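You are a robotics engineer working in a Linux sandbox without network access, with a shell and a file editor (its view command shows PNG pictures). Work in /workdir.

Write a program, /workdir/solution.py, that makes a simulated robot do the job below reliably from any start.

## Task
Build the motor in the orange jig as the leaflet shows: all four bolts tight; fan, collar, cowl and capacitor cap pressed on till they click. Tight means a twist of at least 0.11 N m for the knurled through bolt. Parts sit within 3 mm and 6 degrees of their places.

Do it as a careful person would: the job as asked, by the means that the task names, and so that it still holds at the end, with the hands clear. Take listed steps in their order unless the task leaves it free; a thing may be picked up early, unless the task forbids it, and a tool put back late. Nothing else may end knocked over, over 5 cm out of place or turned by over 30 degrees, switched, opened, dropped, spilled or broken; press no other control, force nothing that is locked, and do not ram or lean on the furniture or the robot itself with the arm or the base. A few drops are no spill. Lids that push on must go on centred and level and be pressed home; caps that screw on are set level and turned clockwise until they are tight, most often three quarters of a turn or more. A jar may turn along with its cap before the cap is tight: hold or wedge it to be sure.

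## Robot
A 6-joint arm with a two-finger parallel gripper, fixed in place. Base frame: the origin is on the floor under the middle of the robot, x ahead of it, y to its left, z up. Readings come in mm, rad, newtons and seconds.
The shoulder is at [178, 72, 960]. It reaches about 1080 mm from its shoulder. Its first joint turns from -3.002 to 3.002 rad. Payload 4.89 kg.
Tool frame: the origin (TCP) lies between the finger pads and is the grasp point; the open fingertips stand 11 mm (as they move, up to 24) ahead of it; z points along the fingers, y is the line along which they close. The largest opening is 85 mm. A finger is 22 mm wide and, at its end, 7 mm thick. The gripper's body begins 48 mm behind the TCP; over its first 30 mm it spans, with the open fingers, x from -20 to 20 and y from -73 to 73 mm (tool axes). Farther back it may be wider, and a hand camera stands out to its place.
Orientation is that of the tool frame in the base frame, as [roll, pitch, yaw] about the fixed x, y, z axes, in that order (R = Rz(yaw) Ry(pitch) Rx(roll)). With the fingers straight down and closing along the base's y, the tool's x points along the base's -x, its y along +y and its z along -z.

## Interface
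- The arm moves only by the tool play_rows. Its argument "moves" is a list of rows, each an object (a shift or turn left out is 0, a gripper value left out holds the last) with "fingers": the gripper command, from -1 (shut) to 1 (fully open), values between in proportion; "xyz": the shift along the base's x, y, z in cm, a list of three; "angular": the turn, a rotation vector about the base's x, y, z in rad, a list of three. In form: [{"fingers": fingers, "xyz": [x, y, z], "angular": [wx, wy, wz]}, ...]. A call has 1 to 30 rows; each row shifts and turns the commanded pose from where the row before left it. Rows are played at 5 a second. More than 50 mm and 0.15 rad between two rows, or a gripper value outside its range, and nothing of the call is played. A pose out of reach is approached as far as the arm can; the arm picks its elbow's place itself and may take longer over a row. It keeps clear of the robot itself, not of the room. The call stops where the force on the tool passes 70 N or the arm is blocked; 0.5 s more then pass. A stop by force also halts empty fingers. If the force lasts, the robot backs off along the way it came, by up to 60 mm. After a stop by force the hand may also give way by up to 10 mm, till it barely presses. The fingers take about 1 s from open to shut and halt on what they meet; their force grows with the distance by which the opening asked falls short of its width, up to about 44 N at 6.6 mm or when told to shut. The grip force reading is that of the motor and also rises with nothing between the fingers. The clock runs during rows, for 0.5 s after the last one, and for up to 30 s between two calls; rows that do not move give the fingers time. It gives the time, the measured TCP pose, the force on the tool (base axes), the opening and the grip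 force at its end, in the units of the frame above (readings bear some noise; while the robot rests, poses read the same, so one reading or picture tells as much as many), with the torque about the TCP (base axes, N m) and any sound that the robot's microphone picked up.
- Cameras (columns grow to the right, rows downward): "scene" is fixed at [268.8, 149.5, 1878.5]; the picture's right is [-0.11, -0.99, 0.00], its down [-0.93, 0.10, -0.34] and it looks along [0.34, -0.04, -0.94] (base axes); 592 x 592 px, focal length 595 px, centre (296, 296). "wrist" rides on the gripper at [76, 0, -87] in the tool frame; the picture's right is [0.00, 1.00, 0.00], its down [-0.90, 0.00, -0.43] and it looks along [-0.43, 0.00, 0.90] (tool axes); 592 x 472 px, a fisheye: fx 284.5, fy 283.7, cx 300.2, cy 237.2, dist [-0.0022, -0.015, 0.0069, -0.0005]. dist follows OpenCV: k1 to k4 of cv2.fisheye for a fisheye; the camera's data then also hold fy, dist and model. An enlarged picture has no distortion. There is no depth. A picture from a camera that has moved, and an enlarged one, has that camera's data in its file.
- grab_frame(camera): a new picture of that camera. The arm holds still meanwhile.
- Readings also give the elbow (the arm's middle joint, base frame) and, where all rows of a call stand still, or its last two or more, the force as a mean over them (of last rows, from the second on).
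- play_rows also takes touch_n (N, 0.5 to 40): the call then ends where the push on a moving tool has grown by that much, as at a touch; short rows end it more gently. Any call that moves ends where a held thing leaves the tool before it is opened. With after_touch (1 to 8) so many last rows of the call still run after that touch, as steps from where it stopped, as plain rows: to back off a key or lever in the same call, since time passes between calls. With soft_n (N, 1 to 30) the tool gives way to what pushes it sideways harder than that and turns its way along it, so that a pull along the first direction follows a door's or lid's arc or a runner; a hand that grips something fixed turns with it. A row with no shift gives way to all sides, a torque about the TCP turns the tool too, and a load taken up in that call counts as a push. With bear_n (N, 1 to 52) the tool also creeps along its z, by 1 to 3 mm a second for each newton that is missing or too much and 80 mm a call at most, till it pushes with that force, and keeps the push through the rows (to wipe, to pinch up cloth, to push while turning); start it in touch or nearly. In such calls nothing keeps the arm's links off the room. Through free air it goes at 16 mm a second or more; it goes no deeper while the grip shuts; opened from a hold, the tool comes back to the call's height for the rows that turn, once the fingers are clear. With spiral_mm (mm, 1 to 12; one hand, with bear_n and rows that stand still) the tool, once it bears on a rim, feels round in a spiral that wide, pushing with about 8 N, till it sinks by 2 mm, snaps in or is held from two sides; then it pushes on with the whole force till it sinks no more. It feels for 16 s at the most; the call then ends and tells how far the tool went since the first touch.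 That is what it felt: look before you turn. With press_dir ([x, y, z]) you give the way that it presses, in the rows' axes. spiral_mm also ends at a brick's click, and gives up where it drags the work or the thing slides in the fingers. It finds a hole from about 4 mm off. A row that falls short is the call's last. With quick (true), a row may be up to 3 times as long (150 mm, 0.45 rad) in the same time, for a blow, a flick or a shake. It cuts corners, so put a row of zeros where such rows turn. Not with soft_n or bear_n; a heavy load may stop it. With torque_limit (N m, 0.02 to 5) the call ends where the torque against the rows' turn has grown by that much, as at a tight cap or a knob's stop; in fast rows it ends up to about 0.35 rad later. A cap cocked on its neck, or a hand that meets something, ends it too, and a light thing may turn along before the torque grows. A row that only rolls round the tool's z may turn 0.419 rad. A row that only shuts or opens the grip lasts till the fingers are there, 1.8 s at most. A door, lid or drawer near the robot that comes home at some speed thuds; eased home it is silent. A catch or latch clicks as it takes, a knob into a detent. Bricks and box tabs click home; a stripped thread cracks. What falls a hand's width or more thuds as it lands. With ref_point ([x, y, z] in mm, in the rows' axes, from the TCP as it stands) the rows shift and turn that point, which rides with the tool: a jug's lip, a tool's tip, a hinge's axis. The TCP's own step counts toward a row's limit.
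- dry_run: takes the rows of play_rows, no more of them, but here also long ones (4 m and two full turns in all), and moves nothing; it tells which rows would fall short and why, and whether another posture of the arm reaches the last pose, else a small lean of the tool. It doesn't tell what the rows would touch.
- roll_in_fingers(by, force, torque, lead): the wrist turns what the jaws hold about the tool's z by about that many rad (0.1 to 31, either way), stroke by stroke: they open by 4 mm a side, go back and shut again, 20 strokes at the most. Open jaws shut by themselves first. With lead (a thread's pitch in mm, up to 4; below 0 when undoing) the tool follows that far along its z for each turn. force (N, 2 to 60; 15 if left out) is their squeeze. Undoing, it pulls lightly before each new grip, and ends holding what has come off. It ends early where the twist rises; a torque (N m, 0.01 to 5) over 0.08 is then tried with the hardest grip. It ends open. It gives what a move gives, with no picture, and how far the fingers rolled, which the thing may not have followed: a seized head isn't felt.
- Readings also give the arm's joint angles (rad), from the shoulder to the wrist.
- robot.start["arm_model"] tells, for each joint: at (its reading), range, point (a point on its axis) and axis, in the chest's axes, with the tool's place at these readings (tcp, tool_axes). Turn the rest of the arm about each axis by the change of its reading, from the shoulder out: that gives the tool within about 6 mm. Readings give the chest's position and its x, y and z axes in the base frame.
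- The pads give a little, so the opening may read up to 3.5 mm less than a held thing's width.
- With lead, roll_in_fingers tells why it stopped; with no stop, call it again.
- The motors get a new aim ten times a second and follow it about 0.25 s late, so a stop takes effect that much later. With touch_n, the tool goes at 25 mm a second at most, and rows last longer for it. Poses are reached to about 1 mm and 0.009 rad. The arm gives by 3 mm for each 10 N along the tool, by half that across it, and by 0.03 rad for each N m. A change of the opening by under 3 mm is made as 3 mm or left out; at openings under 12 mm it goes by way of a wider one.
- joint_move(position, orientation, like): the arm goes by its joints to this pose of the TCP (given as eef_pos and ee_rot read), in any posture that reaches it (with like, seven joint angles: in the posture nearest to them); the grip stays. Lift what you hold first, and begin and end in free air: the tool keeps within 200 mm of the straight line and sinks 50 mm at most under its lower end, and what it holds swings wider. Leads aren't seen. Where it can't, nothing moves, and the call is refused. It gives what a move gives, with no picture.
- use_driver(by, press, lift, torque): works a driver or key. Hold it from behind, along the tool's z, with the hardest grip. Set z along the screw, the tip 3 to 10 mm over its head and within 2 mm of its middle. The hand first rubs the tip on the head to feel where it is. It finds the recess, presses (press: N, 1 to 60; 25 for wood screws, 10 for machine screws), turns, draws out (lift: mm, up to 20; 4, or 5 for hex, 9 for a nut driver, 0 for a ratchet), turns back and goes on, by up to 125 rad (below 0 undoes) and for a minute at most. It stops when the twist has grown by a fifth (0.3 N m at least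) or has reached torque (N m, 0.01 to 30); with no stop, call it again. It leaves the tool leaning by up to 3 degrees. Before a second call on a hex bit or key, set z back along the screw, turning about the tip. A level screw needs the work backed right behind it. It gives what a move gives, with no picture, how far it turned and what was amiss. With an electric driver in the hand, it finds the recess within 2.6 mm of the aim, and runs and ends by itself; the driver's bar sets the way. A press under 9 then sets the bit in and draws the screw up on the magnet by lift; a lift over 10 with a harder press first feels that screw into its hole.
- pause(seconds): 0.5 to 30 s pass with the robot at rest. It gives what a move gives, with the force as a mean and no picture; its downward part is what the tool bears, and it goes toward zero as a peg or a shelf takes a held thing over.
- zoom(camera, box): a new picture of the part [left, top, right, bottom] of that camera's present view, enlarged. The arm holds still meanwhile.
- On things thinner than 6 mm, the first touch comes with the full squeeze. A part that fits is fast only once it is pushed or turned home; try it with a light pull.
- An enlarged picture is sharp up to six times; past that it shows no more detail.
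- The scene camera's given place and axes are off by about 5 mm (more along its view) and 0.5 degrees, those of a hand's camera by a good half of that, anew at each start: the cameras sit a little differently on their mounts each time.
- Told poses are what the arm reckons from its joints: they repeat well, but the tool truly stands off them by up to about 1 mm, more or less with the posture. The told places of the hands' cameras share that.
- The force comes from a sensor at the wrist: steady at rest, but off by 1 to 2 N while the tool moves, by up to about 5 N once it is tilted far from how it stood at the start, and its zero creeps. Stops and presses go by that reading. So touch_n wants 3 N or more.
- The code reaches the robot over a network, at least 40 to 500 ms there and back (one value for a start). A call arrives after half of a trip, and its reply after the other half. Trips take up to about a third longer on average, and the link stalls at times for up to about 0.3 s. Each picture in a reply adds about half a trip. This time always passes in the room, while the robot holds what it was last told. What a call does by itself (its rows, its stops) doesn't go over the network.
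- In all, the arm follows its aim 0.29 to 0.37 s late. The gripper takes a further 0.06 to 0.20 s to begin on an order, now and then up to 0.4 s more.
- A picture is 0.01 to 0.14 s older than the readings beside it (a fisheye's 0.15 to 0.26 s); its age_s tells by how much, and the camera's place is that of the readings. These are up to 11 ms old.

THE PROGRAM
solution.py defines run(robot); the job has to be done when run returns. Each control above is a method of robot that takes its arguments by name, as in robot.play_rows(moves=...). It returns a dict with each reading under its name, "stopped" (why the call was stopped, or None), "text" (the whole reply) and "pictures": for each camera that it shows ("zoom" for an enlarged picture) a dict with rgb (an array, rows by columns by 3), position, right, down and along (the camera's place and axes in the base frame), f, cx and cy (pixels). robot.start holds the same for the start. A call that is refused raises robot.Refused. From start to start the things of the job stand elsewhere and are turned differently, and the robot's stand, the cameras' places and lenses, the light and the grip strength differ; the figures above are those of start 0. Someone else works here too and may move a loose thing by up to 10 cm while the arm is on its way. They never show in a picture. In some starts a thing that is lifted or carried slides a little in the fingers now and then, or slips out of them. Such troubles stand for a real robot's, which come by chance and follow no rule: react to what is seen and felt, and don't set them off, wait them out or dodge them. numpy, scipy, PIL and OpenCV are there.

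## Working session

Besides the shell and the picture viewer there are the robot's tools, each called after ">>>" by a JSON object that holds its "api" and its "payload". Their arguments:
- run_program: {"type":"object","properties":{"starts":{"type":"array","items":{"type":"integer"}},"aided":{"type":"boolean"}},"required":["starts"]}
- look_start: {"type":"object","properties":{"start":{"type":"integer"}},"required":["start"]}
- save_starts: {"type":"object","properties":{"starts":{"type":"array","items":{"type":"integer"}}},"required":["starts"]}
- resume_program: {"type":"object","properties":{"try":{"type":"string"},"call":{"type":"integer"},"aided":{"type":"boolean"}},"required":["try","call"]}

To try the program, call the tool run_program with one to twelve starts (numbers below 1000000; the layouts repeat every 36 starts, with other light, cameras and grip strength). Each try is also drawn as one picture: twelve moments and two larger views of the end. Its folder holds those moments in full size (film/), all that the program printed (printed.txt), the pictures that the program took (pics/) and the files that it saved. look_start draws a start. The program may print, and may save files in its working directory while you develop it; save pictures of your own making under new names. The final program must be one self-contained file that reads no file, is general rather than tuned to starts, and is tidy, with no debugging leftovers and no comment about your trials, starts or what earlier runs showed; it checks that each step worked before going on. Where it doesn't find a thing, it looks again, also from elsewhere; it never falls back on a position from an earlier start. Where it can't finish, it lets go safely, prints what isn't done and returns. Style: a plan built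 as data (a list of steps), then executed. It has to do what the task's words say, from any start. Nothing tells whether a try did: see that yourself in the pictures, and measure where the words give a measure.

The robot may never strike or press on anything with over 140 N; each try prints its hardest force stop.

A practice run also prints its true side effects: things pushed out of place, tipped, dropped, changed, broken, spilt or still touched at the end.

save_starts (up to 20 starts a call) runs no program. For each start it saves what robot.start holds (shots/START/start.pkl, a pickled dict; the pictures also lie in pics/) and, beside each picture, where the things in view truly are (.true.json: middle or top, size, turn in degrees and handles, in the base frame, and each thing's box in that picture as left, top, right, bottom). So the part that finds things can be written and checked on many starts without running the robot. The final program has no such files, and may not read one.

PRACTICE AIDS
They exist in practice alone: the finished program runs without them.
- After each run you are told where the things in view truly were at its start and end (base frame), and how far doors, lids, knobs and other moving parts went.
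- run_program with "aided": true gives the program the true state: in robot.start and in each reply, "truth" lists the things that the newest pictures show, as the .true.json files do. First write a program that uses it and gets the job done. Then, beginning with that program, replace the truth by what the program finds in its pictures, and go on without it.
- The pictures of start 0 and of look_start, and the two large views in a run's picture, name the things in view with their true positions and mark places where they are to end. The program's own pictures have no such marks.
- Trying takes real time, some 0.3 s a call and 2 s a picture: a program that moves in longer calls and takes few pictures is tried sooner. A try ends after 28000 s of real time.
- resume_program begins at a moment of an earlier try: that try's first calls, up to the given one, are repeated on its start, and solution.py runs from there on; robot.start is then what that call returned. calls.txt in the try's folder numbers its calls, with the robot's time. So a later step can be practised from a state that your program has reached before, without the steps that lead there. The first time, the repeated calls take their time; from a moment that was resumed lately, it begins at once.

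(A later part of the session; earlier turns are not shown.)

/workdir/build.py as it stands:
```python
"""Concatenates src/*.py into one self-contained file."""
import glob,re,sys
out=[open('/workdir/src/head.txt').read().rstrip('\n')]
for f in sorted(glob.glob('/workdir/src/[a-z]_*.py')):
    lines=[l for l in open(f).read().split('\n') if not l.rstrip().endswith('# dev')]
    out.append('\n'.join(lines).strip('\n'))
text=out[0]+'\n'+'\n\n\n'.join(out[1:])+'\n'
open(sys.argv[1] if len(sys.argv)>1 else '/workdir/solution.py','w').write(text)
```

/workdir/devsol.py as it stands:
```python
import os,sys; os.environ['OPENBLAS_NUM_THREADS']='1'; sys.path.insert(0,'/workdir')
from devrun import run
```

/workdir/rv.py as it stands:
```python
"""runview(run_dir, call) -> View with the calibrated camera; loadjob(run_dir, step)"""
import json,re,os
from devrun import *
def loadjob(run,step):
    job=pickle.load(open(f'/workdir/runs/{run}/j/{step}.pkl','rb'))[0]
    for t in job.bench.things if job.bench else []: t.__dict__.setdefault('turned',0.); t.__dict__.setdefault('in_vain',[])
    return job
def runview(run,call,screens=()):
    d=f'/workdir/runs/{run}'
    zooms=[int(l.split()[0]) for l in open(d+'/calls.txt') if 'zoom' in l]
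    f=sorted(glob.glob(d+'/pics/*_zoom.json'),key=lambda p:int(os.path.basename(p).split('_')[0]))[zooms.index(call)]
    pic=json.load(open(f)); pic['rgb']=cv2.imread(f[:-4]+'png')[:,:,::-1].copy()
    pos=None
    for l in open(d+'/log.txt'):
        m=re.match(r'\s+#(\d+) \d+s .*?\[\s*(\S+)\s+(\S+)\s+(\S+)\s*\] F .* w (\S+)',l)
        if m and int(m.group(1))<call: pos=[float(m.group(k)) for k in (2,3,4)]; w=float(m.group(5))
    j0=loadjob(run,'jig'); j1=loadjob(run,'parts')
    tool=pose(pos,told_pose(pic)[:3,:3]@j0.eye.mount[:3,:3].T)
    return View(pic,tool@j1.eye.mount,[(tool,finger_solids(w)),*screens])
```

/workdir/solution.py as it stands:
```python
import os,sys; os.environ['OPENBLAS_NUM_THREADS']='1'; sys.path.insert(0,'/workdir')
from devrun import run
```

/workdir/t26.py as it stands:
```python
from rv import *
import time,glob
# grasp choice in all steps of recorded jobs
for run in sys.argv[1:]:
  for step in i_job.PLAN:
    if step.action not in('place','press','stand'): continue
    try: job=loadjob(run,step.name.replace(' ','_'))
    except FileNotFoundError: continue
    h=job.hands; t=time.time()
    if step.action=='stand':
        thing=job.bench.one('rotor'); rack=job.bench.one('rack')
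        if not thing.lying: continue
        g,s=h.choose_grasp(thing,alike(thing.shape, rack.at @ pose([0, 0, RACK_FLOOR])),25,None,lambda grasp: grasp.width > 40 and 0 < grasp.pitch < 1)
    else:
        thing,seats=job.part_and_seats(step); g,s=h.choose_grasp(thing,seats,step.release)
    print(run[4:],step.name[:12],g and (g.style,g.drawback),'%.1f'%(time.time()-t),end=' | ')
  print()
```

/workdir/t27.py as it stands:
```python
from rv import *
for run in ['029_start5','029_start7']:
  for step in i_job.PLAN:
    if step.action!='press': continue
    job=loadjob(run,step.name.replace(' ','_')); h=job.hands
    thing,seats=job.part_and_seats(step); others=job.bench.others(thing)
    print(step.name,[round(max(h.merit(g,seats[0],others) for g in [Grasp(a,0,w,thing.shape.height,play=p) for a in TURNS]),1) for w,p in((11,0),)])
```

```bash
cd /workdir; grep -n '#30[0-9] ' runs/038_start74/log.txt | cut -c1-170 | head -20; python3 t26.py 039 2>&1 | tail -15; python3 t27.py 2>&1 | tail -5
```

```text
377:   #300 locate bolt: moved [ 0.19 -0.05 -0.  ] [0.  0.  0.2] share 0.60 at [570.9 593.9   2.4] ERR [-0.1 -0.6  0.4] tilt 86
378:      #301 600s play_ {'touch_n': 7} [510.  666.3 767.7] F [-0.7, 0.7, 1.3] w 22.9  
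379:      #302 602s play_  [509.9 666.2 767.7] F [-0.8, 0.5, 1.1] w 14.7  
380:      #303 603s play_  [510.1 666.2 781.5] F [-0.7, 0.2, 0.0] w 14.7  
381:   #304 hold-loose bolt: moved [-0.11  0.2  -0.81] [0.6 0.8 0.4] share 0.56 at [570.8 593.9  15.4] 
382:   #304 hold-loose bolt: moved [-0.27  0.42 -0.69] [1.2 1.4 0.4] share 0.49 at [570.6 594.1  15.6] 
383:   #304 hold-loose bolt: moved [ 0.29 -0.39 -0.63] [-2.8 -2.1  0.2] share 0.65 at [571.2 593.3  15.6] 
384:   #304 hold-loose bolt: moved [ 0.02 -0.04 -0.89] [-0.6 -0.2  0.3] share 0.57 at [570.9 593.7  15.4] 
385:   #304 hold bolt: moved [ 0.    0.07 -0.07] [-0.1  0.2  0.3] share 0.51 at [570.9 593.8  16.2] ERR [-0.2  0.2  0.2] tilt 86
386:      #305 608s play_  [423.9 551.8 969.7] F [0.7, 1.2, -0.5] w 14.7  
387:   #306 hold-loose bolt: moved [0.23 1.58 0.04] [ 0.9  0.  -0. ] share 0.65 at [423.9 572.4 133.7] 
388:   #306 hold-loose bolt: moved [0.3  3.31 0.35] [ 2.3 -0.   0. ] share 0.50 at [424.  574.2 134. ] 
389:   #306 hold-loose bolt: moved [ 0.32 -9.77 -0.15] [-6.8 -0.   0.1] share 0.58 at [424.  561.1 133.5] 
390:   #306 hold-loose bolt: moved [  0.33 -13.3    0.06] [-9.2 -0.   0.1] share 0.60 at [424.  557.5 133.7] 
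391:   #306 hold bolt: moved [0.31 0.2  0.02] [ 0.1 -0.   0. ] share 0.57 at [424.  571.  133.6] ERR [-0.1  0.1  0.3] tilt 0
392:   #306 mark rear shield: moved [ 0.29 -0.37  0.09] [ 0.1 -0.  -0.1] share 0.29 at [424.4 523.5 110.1] ERR [0.4 0.5 0.2] tilt 0
393:      #307 611s play_  [424.5 550.7 960.6] F [-0.2, 1.0, -0.5] w 14.7  
394:      #308 617s play_ {'touch_n': 6} [424.1 550.6 882.5] F [0.7, 0.9, 0.8] w 14.7 {'stopped in row 29': "the force on the tool changed by as much as was asked; the co
396:      #309 618s play_  [424.1 550.6 882.5] F [0.4, 0.7, -0.3] w 24.4  

capacitor cap [np.float64(9.2)]
fan [np.float64(10.6)]
collar [np.float64(11.1)]
cowl [np.float64(15.0)]
capacitor cap [np.float64(9.1)]
```

```bash
cd /workdir; cat > faults.json <<'EOF'
{"14": {"skip": ["bolt"], "drop": {"collar":[0.7, 0.5, 0.6], "capacitor cap": [0.6, 0.4, 0.5]}},
"3": {"skip": ["bolt"], "drop": {"collar":[0.5, 0.6, 0.4], "capacitor cap": [0.5, 0.7, 0.3]}},
"8": {"skip": ["bolt"], "drop": {"fan":[0.4], "collar":[0.4, 0.6, 0.7], "capacitor cap": [0.4, 0.6, 0.7]}},
"10": {"skip": ["bolt"], "drop": {"collar":[0.6, 0.3, 0.7], "cowl": [0.3], "capacitor cap": [0.7, 0.5, 0.6]}}}
EOF
cp devsol.py solution.py; python3 build.py /tmp/b.py && python3 -c "import sys; sys.path.insert(0,'/tmp'); import b"
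```

```text
(no output)
```

>>> {"api": "run_program", "payload": {"starts": [14,3,8,10,127,144,146,148,150,153,156,157], "aided": true}}

```text
start 14: the program ran to its end; ended at 797 s after 386 calls; force stops 0; side effects: none; picture: runs/040_start14/film.png
truly, at the start (base frame, mm): front end shield middle [404.0, 578.0, 749.0], turned 85.0 degrees; ball bearing middle [435.0, 458.0, 744.0], turned -131.0 degrees; teal motor stator middle [462.0, 812.0, 777.0], turned 134.0 degrees; motor rotor middle [553.0, 451.0, 760.0], turned -139.0 degrees; brass spacer sleeve middle [840.0, 375.0, 749.0], turned -86.0 degrees; ball bearing middle [530.0, 383.0, 744.0], turned -128.0 degrees; red fibre washer middle [678.0, 364.0, 755.0], turned -19.0 degrees; rear end shield middle [205.0, 774.0, 750.0], turned -15.0 degrees; white run capacitor middle [660.0, 488.0, 767.0], turned 70.0 degrees; knurled through bolt middle [747.0, 540.0, 790.0], turned -45.0 degrees; knurled through bolt middle [769.0, 518.0, 790.0], turned -45.0 degrees; knurled through bolt middle [792.0, 495.0, 790.0], turned -45.0 degrees; knurled through bolt middle [815.0, 472.0, 790.0], turned -45.0 degrees; white cooling fan middle [762.0, 285.0, 751.0], turned 133.0 degrees; black fan collar middle [767.0, 409.0, 744.0], turned 73.0 degrees; teal fan cowl middle [333.0, 958.0, 769.0], turned -165.0 degrees
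truly, at the end (base frame, mm): front end shield middle [531.0, 629.0, 783.0], turned 45.0 degrees; teal motor stator middle [539.0, 621.0, 819.0], turned -45.0 degrees; motor rotor middle [530.0, 629.0, 826.0], turned 145.0 degrees; rear end shield middle [531.0, 629.0, 860.0], turned -45.0 degrees; white run capacitor middle [660.0, 488.0, 767.0], turned 70.0 degrees; knurled through bolt middle [747.0, 540.0, 790.0], turned -45.0 degrees; knurled through bolt middle [769.0, 518.0, 790.0], turned -45.0 degrees; knurled through bolt middle [792.0, 495.0, 790.0], turned -45.0 degrees; knurled through bolt middle [815.0, 472.0, 790.0], turned -45.0 degrees; white cooling fan middle [530.0, 629.0, 884.0], turned 163.0 degrees; black fan collar middle [690.0, 552.0, 749.0], turned 32.0 degrees; teal fan cowl middle [333.0, 958.0, 769.0], turned -165.0 degrees; black capacitor cap middle [733.0, 468.0, 747.0], turned -105.0 degrees; washer rest middle [678.0, 364.0, 747.0], turned -19.0 degrees; motor leaflet middle [737.0, 811.0, 873.0], turned -39.0 degrees
collar: a part slipped out of the fingers
collar: a part slipped out of the fingers
collar: there is no room to take the collar
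collar: there is no room to take the collar
collar: there is no room to take the collar
collar: there is no room to take the collar
collar: there is no room to take the collar
collar: there is no room to take the collar
collar: there is no room to take the collar
collar: there is no room to take the collar
Not done: collar, cowl, capacitor, capacitor cap, hands clear

start 3: the program ran to its end; ended at 5431 s after 1696 calls; force stops 0; side effects: none; picture: runs/040_start3/film.png
truly, at the start (base frame, mm): front end shield middle [308.0, 516.0, 749.0], turned 133.0 degrees; ball bearing middle [442.0, 392.0, 744.0], turned -148.0 degrees; teal motor stator middle [448.0, 587.0, 777.0], turned -52.0 degrees; motor rotor middle [655.0, 168.0, 760.0], turned -109.0 degrees; brass spacer sleeve middle [606.0, 395.0, 749.0], turned -17.0 degrees; ball bearing middle [678.0, 352.0, 744.0], turned 94.0 degrees; red fibre washer middle [591.0, 203.0, 755.0], turned -40.0 degrees; rear end shield middle [267.0, 649.0, 750.0], turned -165.0 degrees; white run capacitor middle [531.0, 354.0, 767.0], turned 18.0 degrees; knurled through bolt middle [747.0, 399.0, 790.0], turned -45.0 degrees; knurled through bolt middle [769.0, 376.0, 790.0], turned -45.0 degrees; knurled through bolt middle [792.0, 354.0, 790.0], turned -45.0 degrees; knurled through bolt middle [815.0, 331.0, 790.0], turned -45.0 degrees; white cooling fan middle [629.0, 536.0, 751.0], turned -60.0 degrees; black fan collar middle [795.0, 480.0, 744.0], turned 125.0 degrees; teal fan cowl middle [308.0, 821.0, 769.0], turned 69.0 degrees
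truly, at the end (base frame, mm): front end shield middle [530.0, 488.0, 783.0], turned 135.0 degrees; teal motor stator middle [538.0, 481.0, 819.0], turned -45.0 degrees; rear end shield middle [530.0, 488.0, 860.0], turned 135.0 degrees; white run capacitor middle [531.0, 354.0, 767.0], turned 18.0 degrees; knurled through bolt middle [747.0, 399.0, 790.0], turned -45.0 degrees; knurled through bolt middle [769.0, 376.0, 790.0], turned -45.0 degrees; knurled through bolt middle [792.0, 354.0, 790.0], turned -45.0 degrees; knurled through bolt middle [815.0, 331.0, 790.0], turned -45.0 degrees; white cooling fan middle [530.0, 489.0, 884.0], turned 165.0 degrees; teal fan cowl middle [308.0, 821.0, 769.0], turned 69.0 degrees; black capacitor cap middle [815.0, 426.0, 747.0], turned 175.0 degrees
collar: a part slipped out of the fingers
collar: a part slipped out of the fingers
collar: there is no room to take the collar
collar: not to be seen: collar
collar: there is no room to take the collar
collar: not to be seen: collar
collar: not to be seen: collar
collar: not to be seen: collar
collar: not to be seen: collar
collar: not to be seen: collar
Not done: collar, cowl, capacitor, capacitor cap, hands clear

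start 8: the program ran to its end; ended at 4121 s after 1303 calls; force stops 0; side effects: none; picture: runs/040_start8/film.png
truly, at the start (base frame, mm): front end shield middle [455.0, 592.0, 749.0], turned -18.0 degrees; ball bearing middle [726.0, 348.0, 744.0], turned -161.0 degrees; teal motor stator middle [537.0, 713.0, 777.0], turned -62.0 degrees; motor rotor middle [536.0, 381.0, 760.0], turned -178.0 degrees; brass spacer sleeve middle [684.0, 539.0, 749.0], turned 141.0 degrees; ball bearing middle [660.0, 308.0, 744.0], turned -70.0 degrees; red fibre washer middle [785.0, 226.0, 755.0], turned -56.0 degrees; rear end shield middle [307.0, 668.0, 750.0], turned 169.0 degrees; white run capacitor middle [416.0, 428.0, 767.0], turned -88.0 degrees; knurled through bolt middle [782.0, 434.0, 790.0], turned -45.0 degrees; knurled through bolt middle [805.0, 412.0, 790.0], turned -45.0 degrees; knurled through bolt middle [827.0, 389.0, 790.0], turned -45.0 degrees; knurled through bolt middle [850.0, 366.0, 790.0], turned -45.0 degrees; white cooling fan middle [858.0, 177.0, 751.0], turned -42.0 degrees; black fan collar middle [784.0, 356.0, 744.0], turned 47.0 degrees; teal fan cowl middle [360.0, 821.0, 769.0], turned 132.0 degrees
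truly, at the end (base frame, mm): front end shield middle [566.0, 523.0, 783.0], turned -45.0 degrees; teal motor stator middle [574.0, 515.0, 819.0], turned -45.0 degrees; motor rotor middle [566.0, 524.0, 826.0], turned 130.0 degrees; rear end shield middle [567.0, 523.0, 860.0], turned 135.0 degrees; white run capacitor middle [416.0, 428.0, 767.0], turned -88.0 degrees; knurled through bolt middle [782.0, 434.0, 790.0], turned -45.0 degrees; knurled through bolt middle [805.0, 412.0, 790.0], turned -45.0 degrees; knurled through bolt middle [827.0, 389.0, 790.0], turned -45.0 degrees; knurled through bolt middle [850.0, 366.0, 790.0], turned -45.0 degrees; white cooling fan middle [566.0, 524.0, 884.0], turned -17.0 degrees; black fan collar middle [614.0, 482.0, 795.0], turned -131.0 degrees; teal fan cowl middle [360.0, 821.0, 769.0], turned 132.0 degrees; black capacitor cap middle [812.0, 302.0, 747.0], turned -5.0 degrees
fan: a part slipped out of the fingers
collar: a part slipped out of the fingers
collar: a part slipped out of the fingers
collar: there is no room to take the collar
collar: there is no room to take the collar
collar: not to be seen: collar
collar: there is no room to take the collar
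collar: not to be seen: collar
collar: there is no room to take the collar
collar: not to be seen: collar
collar: there is no room to take the collar
Not done: collar, cowl, capacitor, capacitor cap, hands clear

start 10: the program ran to its end; ended at 1139 s after 521 calls; force stops 0; side effects: none; picture: runs/040_start10/film.png
truly, at the start (base frame, mm): front end shield middle [158.0, 565.0, 749.0], turned 116.0 degrees; ball bearing middle [347.0, 474.0, 744.0], turned 18.0 degrees; teal motor stator middle [309.0, 636.0, 777.0], turned 26.0 degrees; motor rotor middle [695.0, 202.0, 760.0], turned 80.0 degrees; brass spacer sleeve middle [492.0, 257.0, 749.0], turned 124.0 degrees; ball bearing middle [593.0, 284.0, 744.0], turned 98.0 degrees; red fibre washer middle [572.0, 172.0, 755.0], turned -50.0 degrees; rear end shield middle [83.0, 733.0, 750.0], turned -84.0 degrees; white run capacitor middle [630.0, 323.0, 767.0], turned 91.0 degrees; knurled through bolt middle [641.0, 434.0, 790.0], turned -45.0 degrees; knurled through bolt middle [663.0, 412.0, 790.0], turned -45.0 degrees; knurled through bolt middle [686.0, 389.0, 790.0], turned -45.0 degrees; knurled through bolt middle [709.0, 366.0, 790.0], turned -45.0 degrees; white cooling fan middle [391.0, 387.0, 751.0], turned 150.0 degrees; black fan collar middle [657.0, 519.0, 744.0], turned 38.0 degrees; teal fan cowl middle [359.0, 874.0, 769.0], turned -128.0 degrees
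truly, at the end (base frame, mm): front end shield middle [424.0, 523.0, 783.0], turned 135.0 degrees; teal motor stator middle [432.0, 516.0, 819.0], turned -45.0 degrees; rear end shield middle [424.0, 524.0, 860.0], turned -135.0 degrees; white run capacitor middle [468.0, 479.0, 818.0], turned -149.0 degrees; knurled through bolt middle [641.0, 434.0, 790.0], turned -45.0 degrees; knurled through bolt middle [663.0, 412.0, 790.0], turned -45.0 degrees; knurled through bolt middle [686.0, 389.0, 790.0], turned -45.0 degrees; knurled through bolt middle [709.0, 366.0, 790.0], turned -45.0 degrees; white cooling fan middle [423.0, 524.0, 884.0], turned 164.0 degrees; teal fan cowl middle [424.0, 524.0, 882.0], turned -135.0 degrees; black capacitor cap middle [468.0, 479.0, 846.0], turned -60.0 degrees; motor leaflet middle [681.0, 740.0, 873.0], turned -47.0 degrees; washer rest middle [572.0, 172.0, 747.0], turned -50.0 degrees
collar: a part slipped out of the fingers
collar: a part slipped out of the fingers
collar: a part slipped out of the fingers
cowl: a part slipped out of the fingers
capacitor cap: a part slipped out of the fingers
capacitor cap: a part slipped out of the fingers
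capacitor cap: a part slipped out of the fingers
The motor is built.

start 127: the program ran to its end; ended at 1572 s after 661 calls; force stops 0; side effects: none; picture: runs/040_start127/film.png
truly, at the start (base frame, mm): front end shield middle [599.0, -48.0, 749.0], turned 7.0 degrees; ball bearing middle [656.0, -522.0, 744.0], turned 107.0 degrees; teal motor stator middle [780.0, -96.0, 777.0], turned 132.0 degrees; motor rotor middle [634.0, -282.0, 760.0], turned -94.0 degrees; brass spacer sleeve middle [693.0, -254.0, 749.0], turned 59.0 degrees; ball bearing middle [686.0, -405.0, 744.0], turned -127.0 degrees; red fibre washer middle [506.0, -494.0, 755.0], turned -66.0 degrees; rear end shield middle [601.0, 111.0, 750.0], turned -150.0 degrees; white run capacitor middle [624.0, -451.0, 767.0], turned 15.0 degrees; knurled through bolt middle [760.0, -396.0, 790.0], turned -90.0 degrees; knurled through bolt middle [760.0, -428.0, 790.0], turned -90.0 degrees; knurled through bolt middle [760.0, -460.0, 790.0], turned -90.0 degrees; knurled through bolt middle [760.0, -492.0, 790.0], turned -90.0 degrees; white cooling fan middle [548.0, -193.0, 751.0], turned -79.0 degrees; black fan collar middle [631.0, -367.0, 744.0], turned 83.0 degrees; teal fan cowl middle [851.0, 154.0, 769.0], turned -85.0 degrees
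truly, at the end (base frame, mm): front end shield middle [670.0, -180.0, 783.0], turned 0.0 degrees; ball bearing middle [670.0, -182.0, 858.0], turned 127.0 degrees; teal motor stator middle [669.0, -192.0, 824.0], turned -94.0 degrees; motor rotor middle [670.0, -181.0, 826.0], turned 67.0 degrees; brass spacer sleeve middle [670.0, -182.0, 844.0], turned 105.0 degrees; red fibre washer middle [670.0, -182.0, 864.0], turned -111.0 degrees; rear end shield middle [605.0, 110.0, 750.0], turned -164.0 degrees; white run capacitor middle [624.0, -451.0, 767.0], turned 15.0 degrees; knurled through bolt middle [760.0, -396.0, 790.0], turned -90.0 degrees; knurled through bolt middle [760.0, -428.0, 790.0], turned -90.0 degrees; knurled through bolt middle [760.0, -460.0, 790.0], turned -90.0 degrees; knurled through bolt middle [760.0, -492.0, 790.0], turned -90.0 degrees; white cooling fan middle [548.0, -193.0, 751.0], turned -79.0 degrees; black fan collar middle [631.0, -367.0, 744.0], turned 83.0 degrees; teal fan cowl middle [851.0, 154.0, 769.0], turned -85.0 degrees; black capacitor cap middle [856.0, -439.0, 747.0], turned 68.0 degrees
rear shield: the rear shield does not go in
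rear shield: the rear shield does not go in
rear shield: the rear shield does not go in
rear shield: the rear shield does not go in
rear shield: the rear shield does not go in
rear shield: a part slipped out of the fingers
rear shield: the rear shield does not go in
Not done: rear shield, bolt 1, bolt 2, bolt 3, bolt 4, bolt 1 tight, bolt 3 tight, bolt 2 tight, bolt 4 tight, fan, collar, cowl, capacitor, capacitor cap, hands clear

start 144: the program ran to its end; ended at 1326 s after 496 calls; force stops 0; side effects: none; picture: runs/040_start144/film.png
truly, at the start (base frame, mm): front end shield middle [555.0, 239.0, 749.0], turned -123.0 degrees; ball bearing middle [782.0, 107.0, 744.0], turned 162.0 degrees; teal motor stator middle [742.0, 222.0, 777.0], turned 80.0 degrees; motor rotor middle [881.0, -272.0, 760.0], turned -8.0 degrees; brass spacer sleeve middle [782.0, -226.0, 749.0], turned -174.0 degrees; ball bearing middle [599.0, -10.0, 744.0], turned 15.0 degrees; red fibre washer middle [521.0, -300.0, 755.0], turned -75.0 degrees; rear end shield middle [556.0, 500.0, 750.0], turned -27.0 degrees; white run capacitor middle [635.0, -345.0, 767.0], turned -75.0 degrees; knurled through bolt middle [710.0, -146.0, 790.0], turned -90.0 degrees; knurled through bolt middle [710.0, -178.0, 790.0], turned -90.0 degrees; knurled through bolt middle [710.0, -210.0, 790.0], turned -90.0 degrees; knurled through bolt middle [710.0, -242.0, 790.0], turned -90.0 degrees; white cooling fan middle [556.0, -172.0, 751.0], turned 92.0 degrees; black fan collar middle [702.0, -5.0, 744.0], turned 35.0 degrees; teal fan cowl middle [712.0, 501.0, 769.0], turned -25.0 degrees
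truly, at the end (base frame, mm): front end shield middle [620.0, 70.0, 783.0], turned -180.0 degrees; teal motor stator middle [620.0, 59.0, 819.0], turned -90.0 degrees; rear end shield middle [620.0, 70.0, 860.0], turned -90.0 degrees; knurled through bolt middle [653.0, 37.0, 824.0], turned -59.0 degrees; knurled through bolt middle [653.0, 103.0, 824.0], turned -46.0 degrees; knurled through bolt middle [587.0, 103.0, 824.0], turned -40.0 degrees; knurled through bolt middle [587.0, 37.0, 824.0], turned -92.0 degrees; white cooling fan middle [620.0, 70.0, 884.0], turned 123.0 degrees; teal fan cowl middle [620.0, 70.0, 882.0], turned -91.0 degrees; black capacitor cap middle [620.0, 7.0, 846.0], turned -79.0 degrees; motor leaflet middle [939.0, 165.0, 873.0], turned -96.0 degrees; washer rest middle [521.0, -300.0, 747.0], turned -75.0 degrees
front bearing: a part slipped out of the fingers
sleeve: a part slipped out of the fingers
rear bearing: the bearing is not where it was
rear shield: a part slipped out of the fingers
The motor is built.

start 146: the program ran to its end; ended at 1299 s after 452 calls; force stops 0; side effects: none; picture: runs/040_start146/film.png
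truly, at the start (base frame, mm): front end shield middle [195.0, 552.0, 749.0], turned -23.0 degrees; ball bearing middle [531.0, 398.0, 744.0], turned -77.0 degrees; teal motor stator middle [368.0, 637.0, 777.0], turned -141.0 degrees; motor rotor middle [756.0, 184.0, 760.0], turned 180.0 degrees; brass spacer sleeve middle [310.0, 377.0, 749.0], turned 90.0 degrees; ball bearing middle [784.0, 491.0, 744.0], turned -70.0 degrees; red fibre washer middle [534.0, 228.0, 755.0], turned -58.0 degrees; rear end shield middle [241.0, 732.0, 750.0], turned 76.0 degrees; white run capacitor middle [440.0, 333.0, 767.0], turned 81.0 degrees; knurled through bolt middle [641.0, 434.0, 790.0], turned -45.0 degrees; knurled through bolt middle [663.0, 412.0, 790.0], turned -45.0 degrees; knurled through bolt middle [686.0, 389.0, 790.0], turned -45.0 degrees; knurled through bolt middle [709.0, 366.0, 790.0], turned -45.0 degrees; white cooling fan middle [617.0, 308.0, 751.0], turned 14.0 degrees; black fan collar middle [502.0, 646.0, 744.0], turned -86.0 degrees; teal fan cowl middle [208.0, 937.0, 769.0], turned 51.0 degrees
truly, at the end (base frame, mm): teal motor stator middle [432.0, 516.0, 819.0], turned -45.0 degrees; rear end shield middle [425.0, 524.0, 860.0], turned 45.0 degrees; knurled through bolt middle [471.0, 523.0, 824.0], turned -6.0 degrees; knurled through bolt middle [425.0, 570.0, 824.0], turned -5.0 degrees; knurled through bolt middle [378.0, 524.0, 824.0], turned 5.0 degrees; knurled through bolt middle [424.0, 477.0, 824.0], turned -33.0 degrees; white cooling fan middle [425.0, 524.0, 884.0], turned 44.0 degrees; teal fan cowl middle [425.0, 524.0, 882.0], turned 45.0 degrees; black capacitor cap middle [469.0, 480.0, 846.0], turned -161.0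 degrees; motor leaflet middle [642.0, 730.0, 873.0], turned -51.0 degrees; washer rest middle [534.0, 228.0, 747.0], turned -58.0 degrees
stator: the stator is not where it was
The motor is built.

start 148: the program ran to its end; ended at 1333 s after 471 calls; force stops 0; side effects: none; picture: runs/040_start148/film.png
truly, at the start (base frame, mm): front end shield middle [358.0, 458.0, 749.0], turned 20.0 degrees; ball bearing middle [702.0, 530.0, 744.0], turned -140.0 degrees; teal motor stator middle [371.0, 734.0, 777.0], turned 151.0 degrees; motor rotor middle [591.0, 585.0, 760.0], turned -52.0 degrees; brass spacer sleeve middle [835.0, 381.0, 749.0], turned 102.0 degrees; ball bearing middle [476.0, 388.0, 744.0], turned 152.0 degrees; red fibre washer middle [714.0, 298.0, 755.0], turned -79.0 degrees; rear end shield middle [156.0, 676.0, 750.0], turned -73.0 degrees; white run capacitor middle [675.0, 380.0, 767.0], turned -177.0 degrees; knurled through bolt middle [711.0, 434.0, 790.0], turned -45.0 degrees; knurled through bolt middle [734.0, 412.0, 790.0], turned -45.0 degrees; knurled through bolt middle [757.0, 389.0, 790.0], turned -45.0 degrees; knurled through bolt middle [779.0, 366.0, 790.0], turned -45.0 degrees; white cooling fan middle [448.0, 614.0, 751.0], turned -127.0 degrees; black fan collar middle [570.0, 292.0, 744.0], turned -14.0 degrees; teal fan cowl middle [266.0, 861.0, 769.0], turned 131.0 degrees
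truly, at the end (base frame, mm): teal motor stator middle [502.0, 515.0, 819.0], turned -45.0 degrees; rear end shield middle [494.0, 523.0, 860.0], turned -135.0 degrees; knurled through bolt middle [541.0, 523.0, 824.0], turned -9.0 degrees; knurled through bolt middle [494.0, 570.0, 824.0], turned -5.0 degrees; knurled through bolt middle [448.0, 523.0, 824.0], turned 3.0 degrees; knurled through bolt middle [494.0, 477.0, 824.0], turned -46.0 degrees; white cooling fan middle [495.0, 523.0, 884.0], turned -36.0 degrees; teal fan cowl middle [494.0, 523.0, 882.0], turned 135.0 degrees; black capacitor cap middle [539.0, 478.0, 846.0], turned 101.0 degrees; washer rest middle [714.0, 298.0, 747.0], turned -79.0 degrees; motor leaflet middle [755.0, 739.0, 873.0], turned -48.0 degrees
The motor is built.

start 150: the program ran to its end; ended at 1280 s after 402 calls; force stops 0; side effects: none; picture: runs/040_start150/film.png
truly, at the start (base frame, mm): front end shield middle [212.0, 624.0, 749.0], turned -120.0 degrees; ball bearing middle [538.0, 416.0, 744.0], turned -101.0 degrees; teal motor stator middle [460.0, 667.0, 777.0], turned -75.0 degrees; motor rotor middle [484.0, 505.0, 766.0], turned -35.0 degrees; brass spacer sleeve middle [703.0, 152.0, 749.0], turned 98.0 degrees; ball bearing middle [598.0, 473.0, 744.0], turned 0.0 degrees; red fibre washer middle [653.0, 185.0, 755.0], turned -60.0 degrees; rear end shield middle [181.0, 879.0, 750.0], turned -136.0 degrees; white run capacitor middle [678.0, 410.0, 767.0], turned 16.0 degrees; knurled through bolt middle [711.0, 434.0, 790.0], turned -45.0 degrees; knurled through bolt middle [734.0, 412.0, 790.0], turned -45.0 degrees; knurled through bolt middle [756.0, 389.0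, 790.0], turned -45.0 degrees; knurled through bolt middle [779.0, 367.0, 790.0], turned -45.0 degrees; white cooling fan middle [646.0, 319.0, 751.0], turned 29.0 degrees; black fan collar middle [582.0, 624.0, 744.0], turned 48.0 degrees; teal fan cowl middle [313.0, 746.0, 769.0], turned -21.0 degrees
truly, at the end (base frame, mm): front end shield middle [495.0, 523.0, 783.0], turned -134.0 degrees; teal motor stator middle [503.0, 516.0, 819.0], turned -44.0 degrees; rear end shield middle [495.0, 524.0, 860.0], turned -134.0 degrees; knurled through bolt middle [541.0, 524.0, 824.0], turned -6.0 degrees; knurled through bolt middle [494.0, 570.0, 824.0], turned -7.0 degrees; knurled through bolt middle [448.0, 523.0, 824.0], turned -4.0 degrees; knurled through bolt middle [495.0, 477.0, 824.0], turned -42.0 degrees; white cooling fan middle [495.0, 524.0, 884.0], turned 61.0 degrees; teal fan cowl middle [495.0, 524.0, 882.0], turned -45.0 degrees; black capacitor cap middle [541.0, 480.0, 846.0], turned -50.0 degrees; motor leaflet middle [656.0, 771.0, 873.0], turned -41.0 degrees; washer rest middle [653.0, 185.0, 747.0], turned -60.0 degrees
The motor is built.

start 153: the program ran to its end; ended at 1148 s after 450 calls; force stops 0; side effects: none; picture: runs/040_start153/film.png
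truly, at the start (base frame, mm): front end shield middle [496.0, -344.0, 749.0], turned 7.0 degrees; ball bearing middle [452.0, -830.0, 744.0], turned 41.0 degrees; teal motor stator middle [644.0, -368.0, 777.0], turned 47.0 degrees; motor rotor middle [325.0, -500.0, 760.0], turned 21.0 degrees; brass spacer sleeve middle [296.0, -599.0, 749.0], turned 80.0 degrees; ball bearing middle [522.0, -726.0, 744.0], turned 169.0 degrees; red fibre washer middle [184.0, -682.0, 755.0], turned -161.0 degrees; rear end shield middle [726.0, -207.0, 750.0], turned -136.0 degrees; white run capacitor middle [260.0, -563.0, 767.0], turned 32.0 degrees; knurled through bolt middle [399.0, -747.0, 790.0], turned -135.0 degrees; knurled through bolt middle [376.0, -769.0, 790.0], turned -135.0 degrees; knurled through bolt middle [354.0, -792.0, 790.0], turned -135.0 degrees; knurled through bolt middle [331.0, -815.0, 790.0], turned -135.0 degrees; white cooling fan middle [202.0, -854.0, 751.0], turned -82.0 degrees; black fan collar middle [589.0, -615.0, 744.0], turned 65.0 degrees; teal fan cowl middle [867.0, -316.0, 769.0], turned -98.0 degrees
truly, at the end (base frame, mm): front end shield middle [488.0, -530.0, 783.0], turned -46.0 degrees; teal motor stator middle [480.0, -538.0, 819.0], turned -136.0 degrees; rear end shield middle [488.0, -530.0, 860.0], turned -135.0 degrees; knurled through bolt middle [487.0, -577.0, 824.0], turned -111.0 degrees; knurled through bolt middle [535.0, -531.0, 824.0], turned -110.0 degrees; knurled through bolt middle [488.0, -484.0, 824.0], turned -106.0 degrees; knurled through bolt middle [441.0, -530.0, 824.0], turned -144.0 degrees; white cooling fan middle [488.0, -531.0, 884.0], turned -48.0 degrees; teal fan cowl middle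 [488.0, -530.0, 882.0], turned -135.0 degrees; black capacitor cap middle [443.0, -575.0, 846.0], turned 76.0 degrees; washer rest middle [184.0, -682.0, 747.0], turned -161.0 degrees; motor leaflet middle [730.0, -765.0, 873.0], turned -135.0 degrees
fan: the fan is not where it was
fan: a part slipped out of the fingers
The motor is built.

start 156: the program ran to its end; ended at 1168 s after 452 calls; force stops 0; side effects: none; picture: runs/040_start156/film.png
truly, at the start (base frame, mm): front end shield middle [405.0, 464.0, 749.0], turned 33.0 degrees; ball bearing middle [811.0, 211.0, 744.0], turned 20.0 degrees; teal motor stator middle [464.0, 631.0, 777.0], turned 13.0 degrees; motor rotor middle [616.0, 433.0, 760.0], turned -33.0 degrees; brass spacer sleeve middle [643.0, 88.0, 749.0], turned -50.0 degrees; ball bearing middle [858.0, 487.0, 744.0], turned -86.0 degrees; red fibre washer middle [687.0, 158.0, 755.0], turned -68.0 degrees; rear end shield middle [256.0, 628.0, 750.0], turned -128.0 degrees; white run capacitor middle [741.0, 260.0, 767.0], turned 178.0 degrees; knurled through bolt middle [747.0, 399.0, 790.0], turned -45.0 degrees; knurled through bolt middle [769.0, 376.0, 790.0], turned -45.0 degrees; knurled through bolt middle [792.0, 354.0, 790.0], turned -45.0 degrees; knurled through bolt middle [815.0, 331.0, 790.0], turned -45.0 degrees; white cooling fan middle [530.0, 305.0, 751.0], turned 82.0 degrees; black fan collar middle [790.0, 459.0, 744.0], turned -3.0 degrees; teal fan cowl middle [167.0, 736.0, 769.0], turned 126.0 degrees
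truly, at the end (base frame, mm): teal motor stator middle [538.0, 480.0, 819.0], turned -45.0 degrees; rear end shield middle [530.0, 487.0, 860.0], turned -135.0 degrees; knurled through bolt middle [577.0, 488.0, 824.0], turned -16.0 degrees; knurled through bolt middle [530.0, 534.0, 824.0], turned 5.0 degrees; knurled through bolt middle [483.0, 488.0, 824.0], turned -10.0 degrees; knurled through bolt middle [530.0, 441.0, 824.0], turned -49.0 degrees; white cooling fan middle [530.0, 487.0, 884.0], turned 97.0 degrees; teal fan cowl middle [530.0, 487.0, 882.0], turned 45.0 degrees; black capacitor cap middle [575.0, 444.0, 846.0], turned -96.0 degrees; motor leaflet middle [690.0, 704.0, 873.0], turned -43.0 degrees; washer rest middle [687.0, 158.0, 747.0], turned -68.0 degrees
The motor is built.

start 157: the program ran to its end; ended at 1234 s after 417 calls; force stops 0; side effects: none; picture: runs/040_start157/film.png
truly, at the start (base frame, mm): front end shield middle [279.0, 656.0, 749.0], turned 31.0 degrees; ball bearing middle [530.0, 703.0, 744.0], turned 93.0 degrees; teal motor stator middle [367.0, 856.0, 777.0], turned 130.0 degrees; motor rotor middle [508.0, 583.0, 767.0], turned -161.0 degrees; brass spacer sleeve middle [483.0, 479.0, 749.0], turned -41.0 degrees; ball bearing middle [665.0, 656.0, 744.0], turned 155.0 degrees; red fibre washer middle [641.0, 412.0, 755.0], turned -49.0 degrees; rear end shield middle [152.0, 749.0, 750.0], turned -11.0 degrees; white run capacitor middle [432.0, 428.0, 767.0], turned 60.0 degrees; knurled through bolt middle [676.0, 540.0, 790.0], turned -45.0 degrees; knurled through bolt middle [699.0, 518.0, 790.0], turned -45.0 degrees; knurled through bolt middle [721.0, 495.0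, 790.0], turned -45.0 degrees; knurled through bolt middle [744.0, 472.0, 790.0], turned -45.0 degrees; white cooling fan middle [757.0, 341.0, 751.0], turned 141.0 degrees; black fan collar middle [749.0, 561.0, 744.0], turned 162.0 degrees; teal fan cowl middle [187.0, 983.0, 769.0], turned 116.0 degrees
truly, at the end (base frame, mm): front end shield middle [460.0, 629.0, 783.0], turned 44.0 degrees; teal motor stator middle [468.0, 621.0, 819.0], turned -46.0 degrees; rear end shield middle [460.0, 629.0, 860.0], turned -46.0 degrees; white run capacitor middle [504.0, 585.0, 818.0], turned 174.0 degrees; knurled through bolt middle [506.0, 629.0, 824.0], turned 1.0 degrees; knurled through bolt middle [460.0, 676.0, 824.0], turned -9.0 degrees; knurled through bolt middle [413.0, 630.0, 824.0], turned 4.0 degrees; knurled through bolt middle [459.0, 583.0, 824.0], turned -45.0 degrees; white cooling fan middle [460.0, 629.0, 884.0], turned 171.0 degrees; teal fan cowl middle [460.0, 629.0, 882.0], turned 45.0 degrees; black capacitor cap middle [504.0, 585.0, 846.0], turned -47.0 degrees; washer rest middle [641.0, 412.0, 747.0], turned -49.0 degrees; motor leaflet middle [628.0, 897.0, 873.0], turned -49.0 degrees
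The motor is built.
```

```bash
cd /workdir; awk '/^== front shield/,/^== rotor at/' runs/040_start127/log.txt | grep -v '^ *$' | grep -v "^y\|^ *[a-z]* *the" | cut -c1-190 | head -90; grep -c CRASH runs/040_*/log.txt
```

```text
== front shield at call 75, clock 148.2, real 228, cpu 34
   grasp front shield 0 0 40
      #76 157s play_  [599.1 -47.6 830.3] F [-0.1, 0.5, -0.5] w 49.2  
   #77 locate front shield: moved [-0.05 -0.07 -0.34] [0. 0. 0.] share 0.95 at [598.5 -48.4  -0.3] ERR [-0.5 -0.4 -2.2] tilt 0
      #78 159s play_  [598.2 -48.7 784. ] F [0.0, 0.2, -0.4] w 49.2  
   #79 locate front shield: moved [ 0.11 -0.    0.29] [-0. -0.  0.] share 0.97 at [598.6 -48.4  -0. ] ERR [-0.4 -0.4 -1.9] tilt 0
      #80 162s play_ {'touch_n': 7} [598.4 -48.9 772.4] F [0.1, 0.6, 0.0] w 49.2  
      #81 164s play_  [598.2 -48.7 772.4] F [0.2, 0.3, -0.4] w 40.0  
      #82 166s play_  [597.8 -48.5 786.5] F [0.1, 0.4, -2.8] w 40.0  
   #83 hold front shield: moved [-0.06 -0.03 -0.08] [-0.1  0.  -0.1] share 0.95 at [597.9 -48.5  14. ] ERR [-0.1 -0.5 -1.9] tilt 0
      #84 171s play_  [ 670.3 -180.6  827.5] F [0.5, -0.2, -2.3] w 40.0  
   #85 hold front shield: moved [ 0.02 -0.01 -0.03] [-0.1  0.  -0. ] share 0.93 at [ 670.4 -180.9   55. ] ERR [-0.5  0.2 -1.9] tilt 0
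      #86 173s play_  [ 669.7 -180.5  819.5] F [0.6, 0.6, -2.3] w 40.0  
      #87 175s play_ {'touch_n': 8} [ 670.  -180.7  806.4] F [-1.0, 1.7, 4.5] w 40.0  
   lowered -0.14 [ 0.2  -0.43] [-1.   1.7  4.5]
      #88 178s play_  [ 670.  -180.7  806.4] F [0.7, 0.9, -0.1] w 49.6  
      #89 180s play_  [ 669.5 -180.2  841.2] F [0.5, 0.6, -0.7] w 49.6  
   #90 locate front shield: moved [ 0.34 -0.11 -0.09] [0. 0. 0.] share 0.95 at [ 670.3 -180.4   33.9] ERR [ 0.3 -0.4 -1.9] tilt 0
== front bearing at call 90, clock 179.8, real 255, cpu 34
   grasp bearing 0 0 30
      #91 184s play_  [ 685.7 -405.1  825.6] F [0.0, 0.2, 0.3] w 39.6  
   #92 locate bearing: moved [-0.04 -0.42 -0.29] [0. 0. 0.] share 1.00 at [ 685.6 -405.    -0.4] ERR [-0.4 -0.   0.3] tilt 0
      #93 187s play_  [ 685.6 -405.   779.9] F [0.4, 0.2, 0.2] w 39.6  
   #94 locate bearing: moved [-0.11  0.08  0.12] [-0.  0.  0.] share 1.00 at [ 685.5 -405.    -0.2] ERR [-0.5  0.   0.4] tilt 0
      #95 189s play_ {'touch_n': 7} [ 685.7 -405.   766.5] F [0.3, 0.1, 0.0] w 39.6  
      #96 191s play_  [ 685.7 -405.   766.7] F [0.3, 0.2, 0.3] w 29.6  
      #97 193s play_  [ 685.6 -404.9  780.5] F [0.8, 0.4, -0.9] w 29.6  
   #98 hold bearing: moved [ 0.06 -0.1  -0.06] [ 0.1 -0.  -0. ] share 1.00 at [ 685.5 -405.    13.5] ERR [-0.5  0.   0.2] tilt 0
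      #99 198s play_  [ 670.9 -180.4  832.7] F [0.6, -0.3, -0.8] w 29.6  
   #100 hold bearing: moved [ 0.02 -0.   -0.02] [ 0. -0. -0.] share 0.94 at [ 671.1 -180.4   65.7] ERR [ 0.1 -0.4  0.3] tilt 1
      #101 200s play_  [ 669.9 -180.2  825.6] F [0.2, 0.6, -0.3] w 29.6  
      #102 202s play_ {'touch_n': 6} [ 670.5 -180.2  815.8] F [0.9, 0.8, -0.5] w 29.6 {'stopped in row 5': "the force on the tool changed by as much as was asked; the commanded pose now lies
   lowered 1.78 [0.18 0.01] [ 0.9  0.8 -0.5]
      #103 204s play_  [ 670.4 -180.1  815.8] F [0.6, 0.7, -1.0] w 39.2  
      #104 206s play_  [ 670.  -180.   854.6] F [0.6, 0.2, -0.6] w 39.2  
   #105 locate bearing: moved [-0.14  0.14 -0.36] [0. 0. 0.] share 1.00 at [ 670.2 -180.3   46.6] ERR [ 0.2 -0.3  0.3] tilt 0
== stator at call 105, clock 206.0, real 276, cpu 35
   grasp stator 0 0 84
      #106 210s play_  [ 787.  -104.3  877.9] F [0.3, 0.1, -0.3] w 85.2  
   #107 locate stator: moved [ 0.01 -0.06  0.22] [-0.  0. -0.] share 0.98 at [ 787.4 -104.9   -0.2] ERR [-0.2 -0.3 -0.1] tilt 0
      #108 212s play_  [ 787.4 -105.2  833.5] F [0.3, 0.2, -0.3] w 85.2  
   #109 locate stator: moved [-0.11  0.15  0.18] [ 0.  0. -0.] share 0.98 at [ 787.3 -104.8   -0. ] ERR [-0.3 -0.2  0.1] tilt 0
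      #110 215s play_  [ 787.6 -104.8  833.5] F [0.1, -0.2, -0.2] w 85.2  
      #111 218s play_ {'touch_n': 7} [ 787.8 -104.7  786.5] F [0.3, 0.7, 0.3] w 85.2  
      #112 220s play_  [ 787.3 -104.8  786.4] F [-2.5, -0.9, 1.6] w 84.0  
      #113 222s play_  [ 787.9 -104.8  800.1] F [0.0, 0.3, -10.7] w 84.0  
   #114 hold stator: moved [ 0.08 -0.01 -0.01] [-0.   0.  -0.1] share 0.97 at [ 788.  -104.7   13.6] ERR [-0.7 -0.2 -0.2] tilt 0
      #115 229s play_  [ 671.  -179.9  850.3] F [0.7, 0.5, -10.0] w 84.0  
   #116 hold stator: moved [ 0.03  0.02 -0.02] [ 0. -0. -0.] share 0.99 at [ 670.8 -179.6   63.8] ERR [-0.2 -0.3  0.9] tilt 0
      #117 231s play_  [ 669.7 -181.   842.4] F [0.0, 0.8, -9.9] w 84.0  
      #118 233s play_  [ 671.1 -180.9  843.1] F [-0.5, 0.0, -10.4] w 84.0  
      #119 235s play_  [ 669.5 -179.9  842.3] F [0.6, 0.6, -9.9] w 84.0  
      #120 236s play_  [ 671.1 -180.7  842.8] F [0.3, 0.6, -10.3] w 84.0  
      #121 239s play_ {'touch_n': 8} [ 670.9 -180.8  828.2] F [0.2, -0.8, -4.5] w 84.0  
   lowered -0.27 [ 0.51 -0.47] [ 0.2 -0.8 -4.5]
      #122 241s play_  [ 670.9 -180.7  828.5] F [0.2, 0.9, -0.2] w 85.2  
      #123 243s play_  [ 670.9 -179.5  898.2] F [0.4, 0.5, -0.8] w 85.2  
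   #124 locate stator: moved [ 0.55 -0.3  -0.01] [-0. -0.  0.] share 1.00 at [ 670.8 -180.7   42. ] ERR [-0.1 -0.2  0.1] tilt 0
== rotor upright in the rack at call 124, clock 243.2, real 311, cpu 36
      #125 249s play_  [ 792.  -343.5  879.3] F [0.4, 0.8, 0.4] w 85.2  
   #126 locate rack: moved [ 0.25 -0.21  0.02] [-0. -0. -0.] share 1.00 at [ 760.2 -342.     0. ] 
   grasp rotor 0.78 0.0 40.6
      #127 257s play_  [ 571.  -278.5  842.5] F [0.5, -1.9, 0.0] w 50.4  
   #128 locate rotor: moved [ 0.02 -0.3   0.  ] [-0. -0. -0.] share 0.74 at [ 713.3 -287.7   20.4] ERR [ 0.6 -0.4  0.6] tilt 90
      #129 260s play_  [ 602.8 -279.8  810.5] F [0.4, -1.7, 0.0] w 50.4  
   #130 locate rotor: moved [-0.05  0.37 -0.  ] [0. 0. 0.] share 0.76 at [ 713.2 -287.3   20.4] ERR [ 0.6 -0.1  0.6] tilt 90
      #131 264s play_ {'touch_n': 7} [ 636.9 -282.4  776.8] F [0.6, -2.1, -0.8] w 50.4  
      #132 266s play_  [ 636.8 -282.2  776.9] F [-0.6, -2.2, -0.5] w 40.4  
      #133 268s play_  [ 636.7 -282.1  790.5] F [0.9, -2.2, -4.7] w 40.4  
   #134 hold rotor: moved [ 0.06 -0.39 -0.05] [ 0.2  0.  -0.3] share 0.82 at [ 713.2 -287.2   34. ] ERR [0.6 0.  0.2] tilt 90
      #135 276s play_  [ 746.1 -333.6  883.2] F [0.2, -1.5, -5.3] w 40.4  
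   #136 hold rotor: moved [ 0.1   0.1  -0.04] [ 0.1 -0.1 -0.1] share 0.83 at [ 760.6 -341.3   66.3] ERR [-0.7  0.3 -0.7] tilt 0
   #136 mark rack: moved [-0.29 -0.06  0.01] [-0.  -0.   0.1] share 0.99 at [ 759.9 -342.     0. ] 
      #137 279s play_  [ 745.9 -333.9  874.7] F [0.1, -1.6, -4.5] w 40.4  
      #138 284s play_ {'touch_n': 8} [ 745.2 -334.2  819.8] F [1.7, -1.2, 0.8] w 40.4  
   lowered -1.0 [ 0.09 -0.76] [ 1.7 -1.2  0.8]
      #139 286s play_  [ 745.3 -334.3  819.9] F [0.5, -1.7, -1.4] w 50.0  
      #140 289s play_  [ 687.3 -299.7  884.3] F [0.4, -1.8, -0.8] w 50.0  
   #141 locate rotor: moved [-1.73  0.11 -0.45] [-0.  0. -0.] share 0.73 at [ 758.4 -341.9    3.6] ERR [-1.5  1.2 -0.4] tilt 0
== rotor at call 141, clock 289.0, real 349, cpu 37
runs/040_start10/log.txt:0
runs/040_start127/log.txt:0
runs/040_start14/log.txt:0
runs/040_start144/log.txt:0
runs/040_start146/log.txt:0
runs/040_start148/log.txt:0
runs/040_start150/log.txt:0
runs/040_start153/log.txt:0
runs/040_start156/log.txt:0
runs/040_start157/log.txt:0
runs/040_start3/log.txt:0
runs/040_start8/log.txt:0
```

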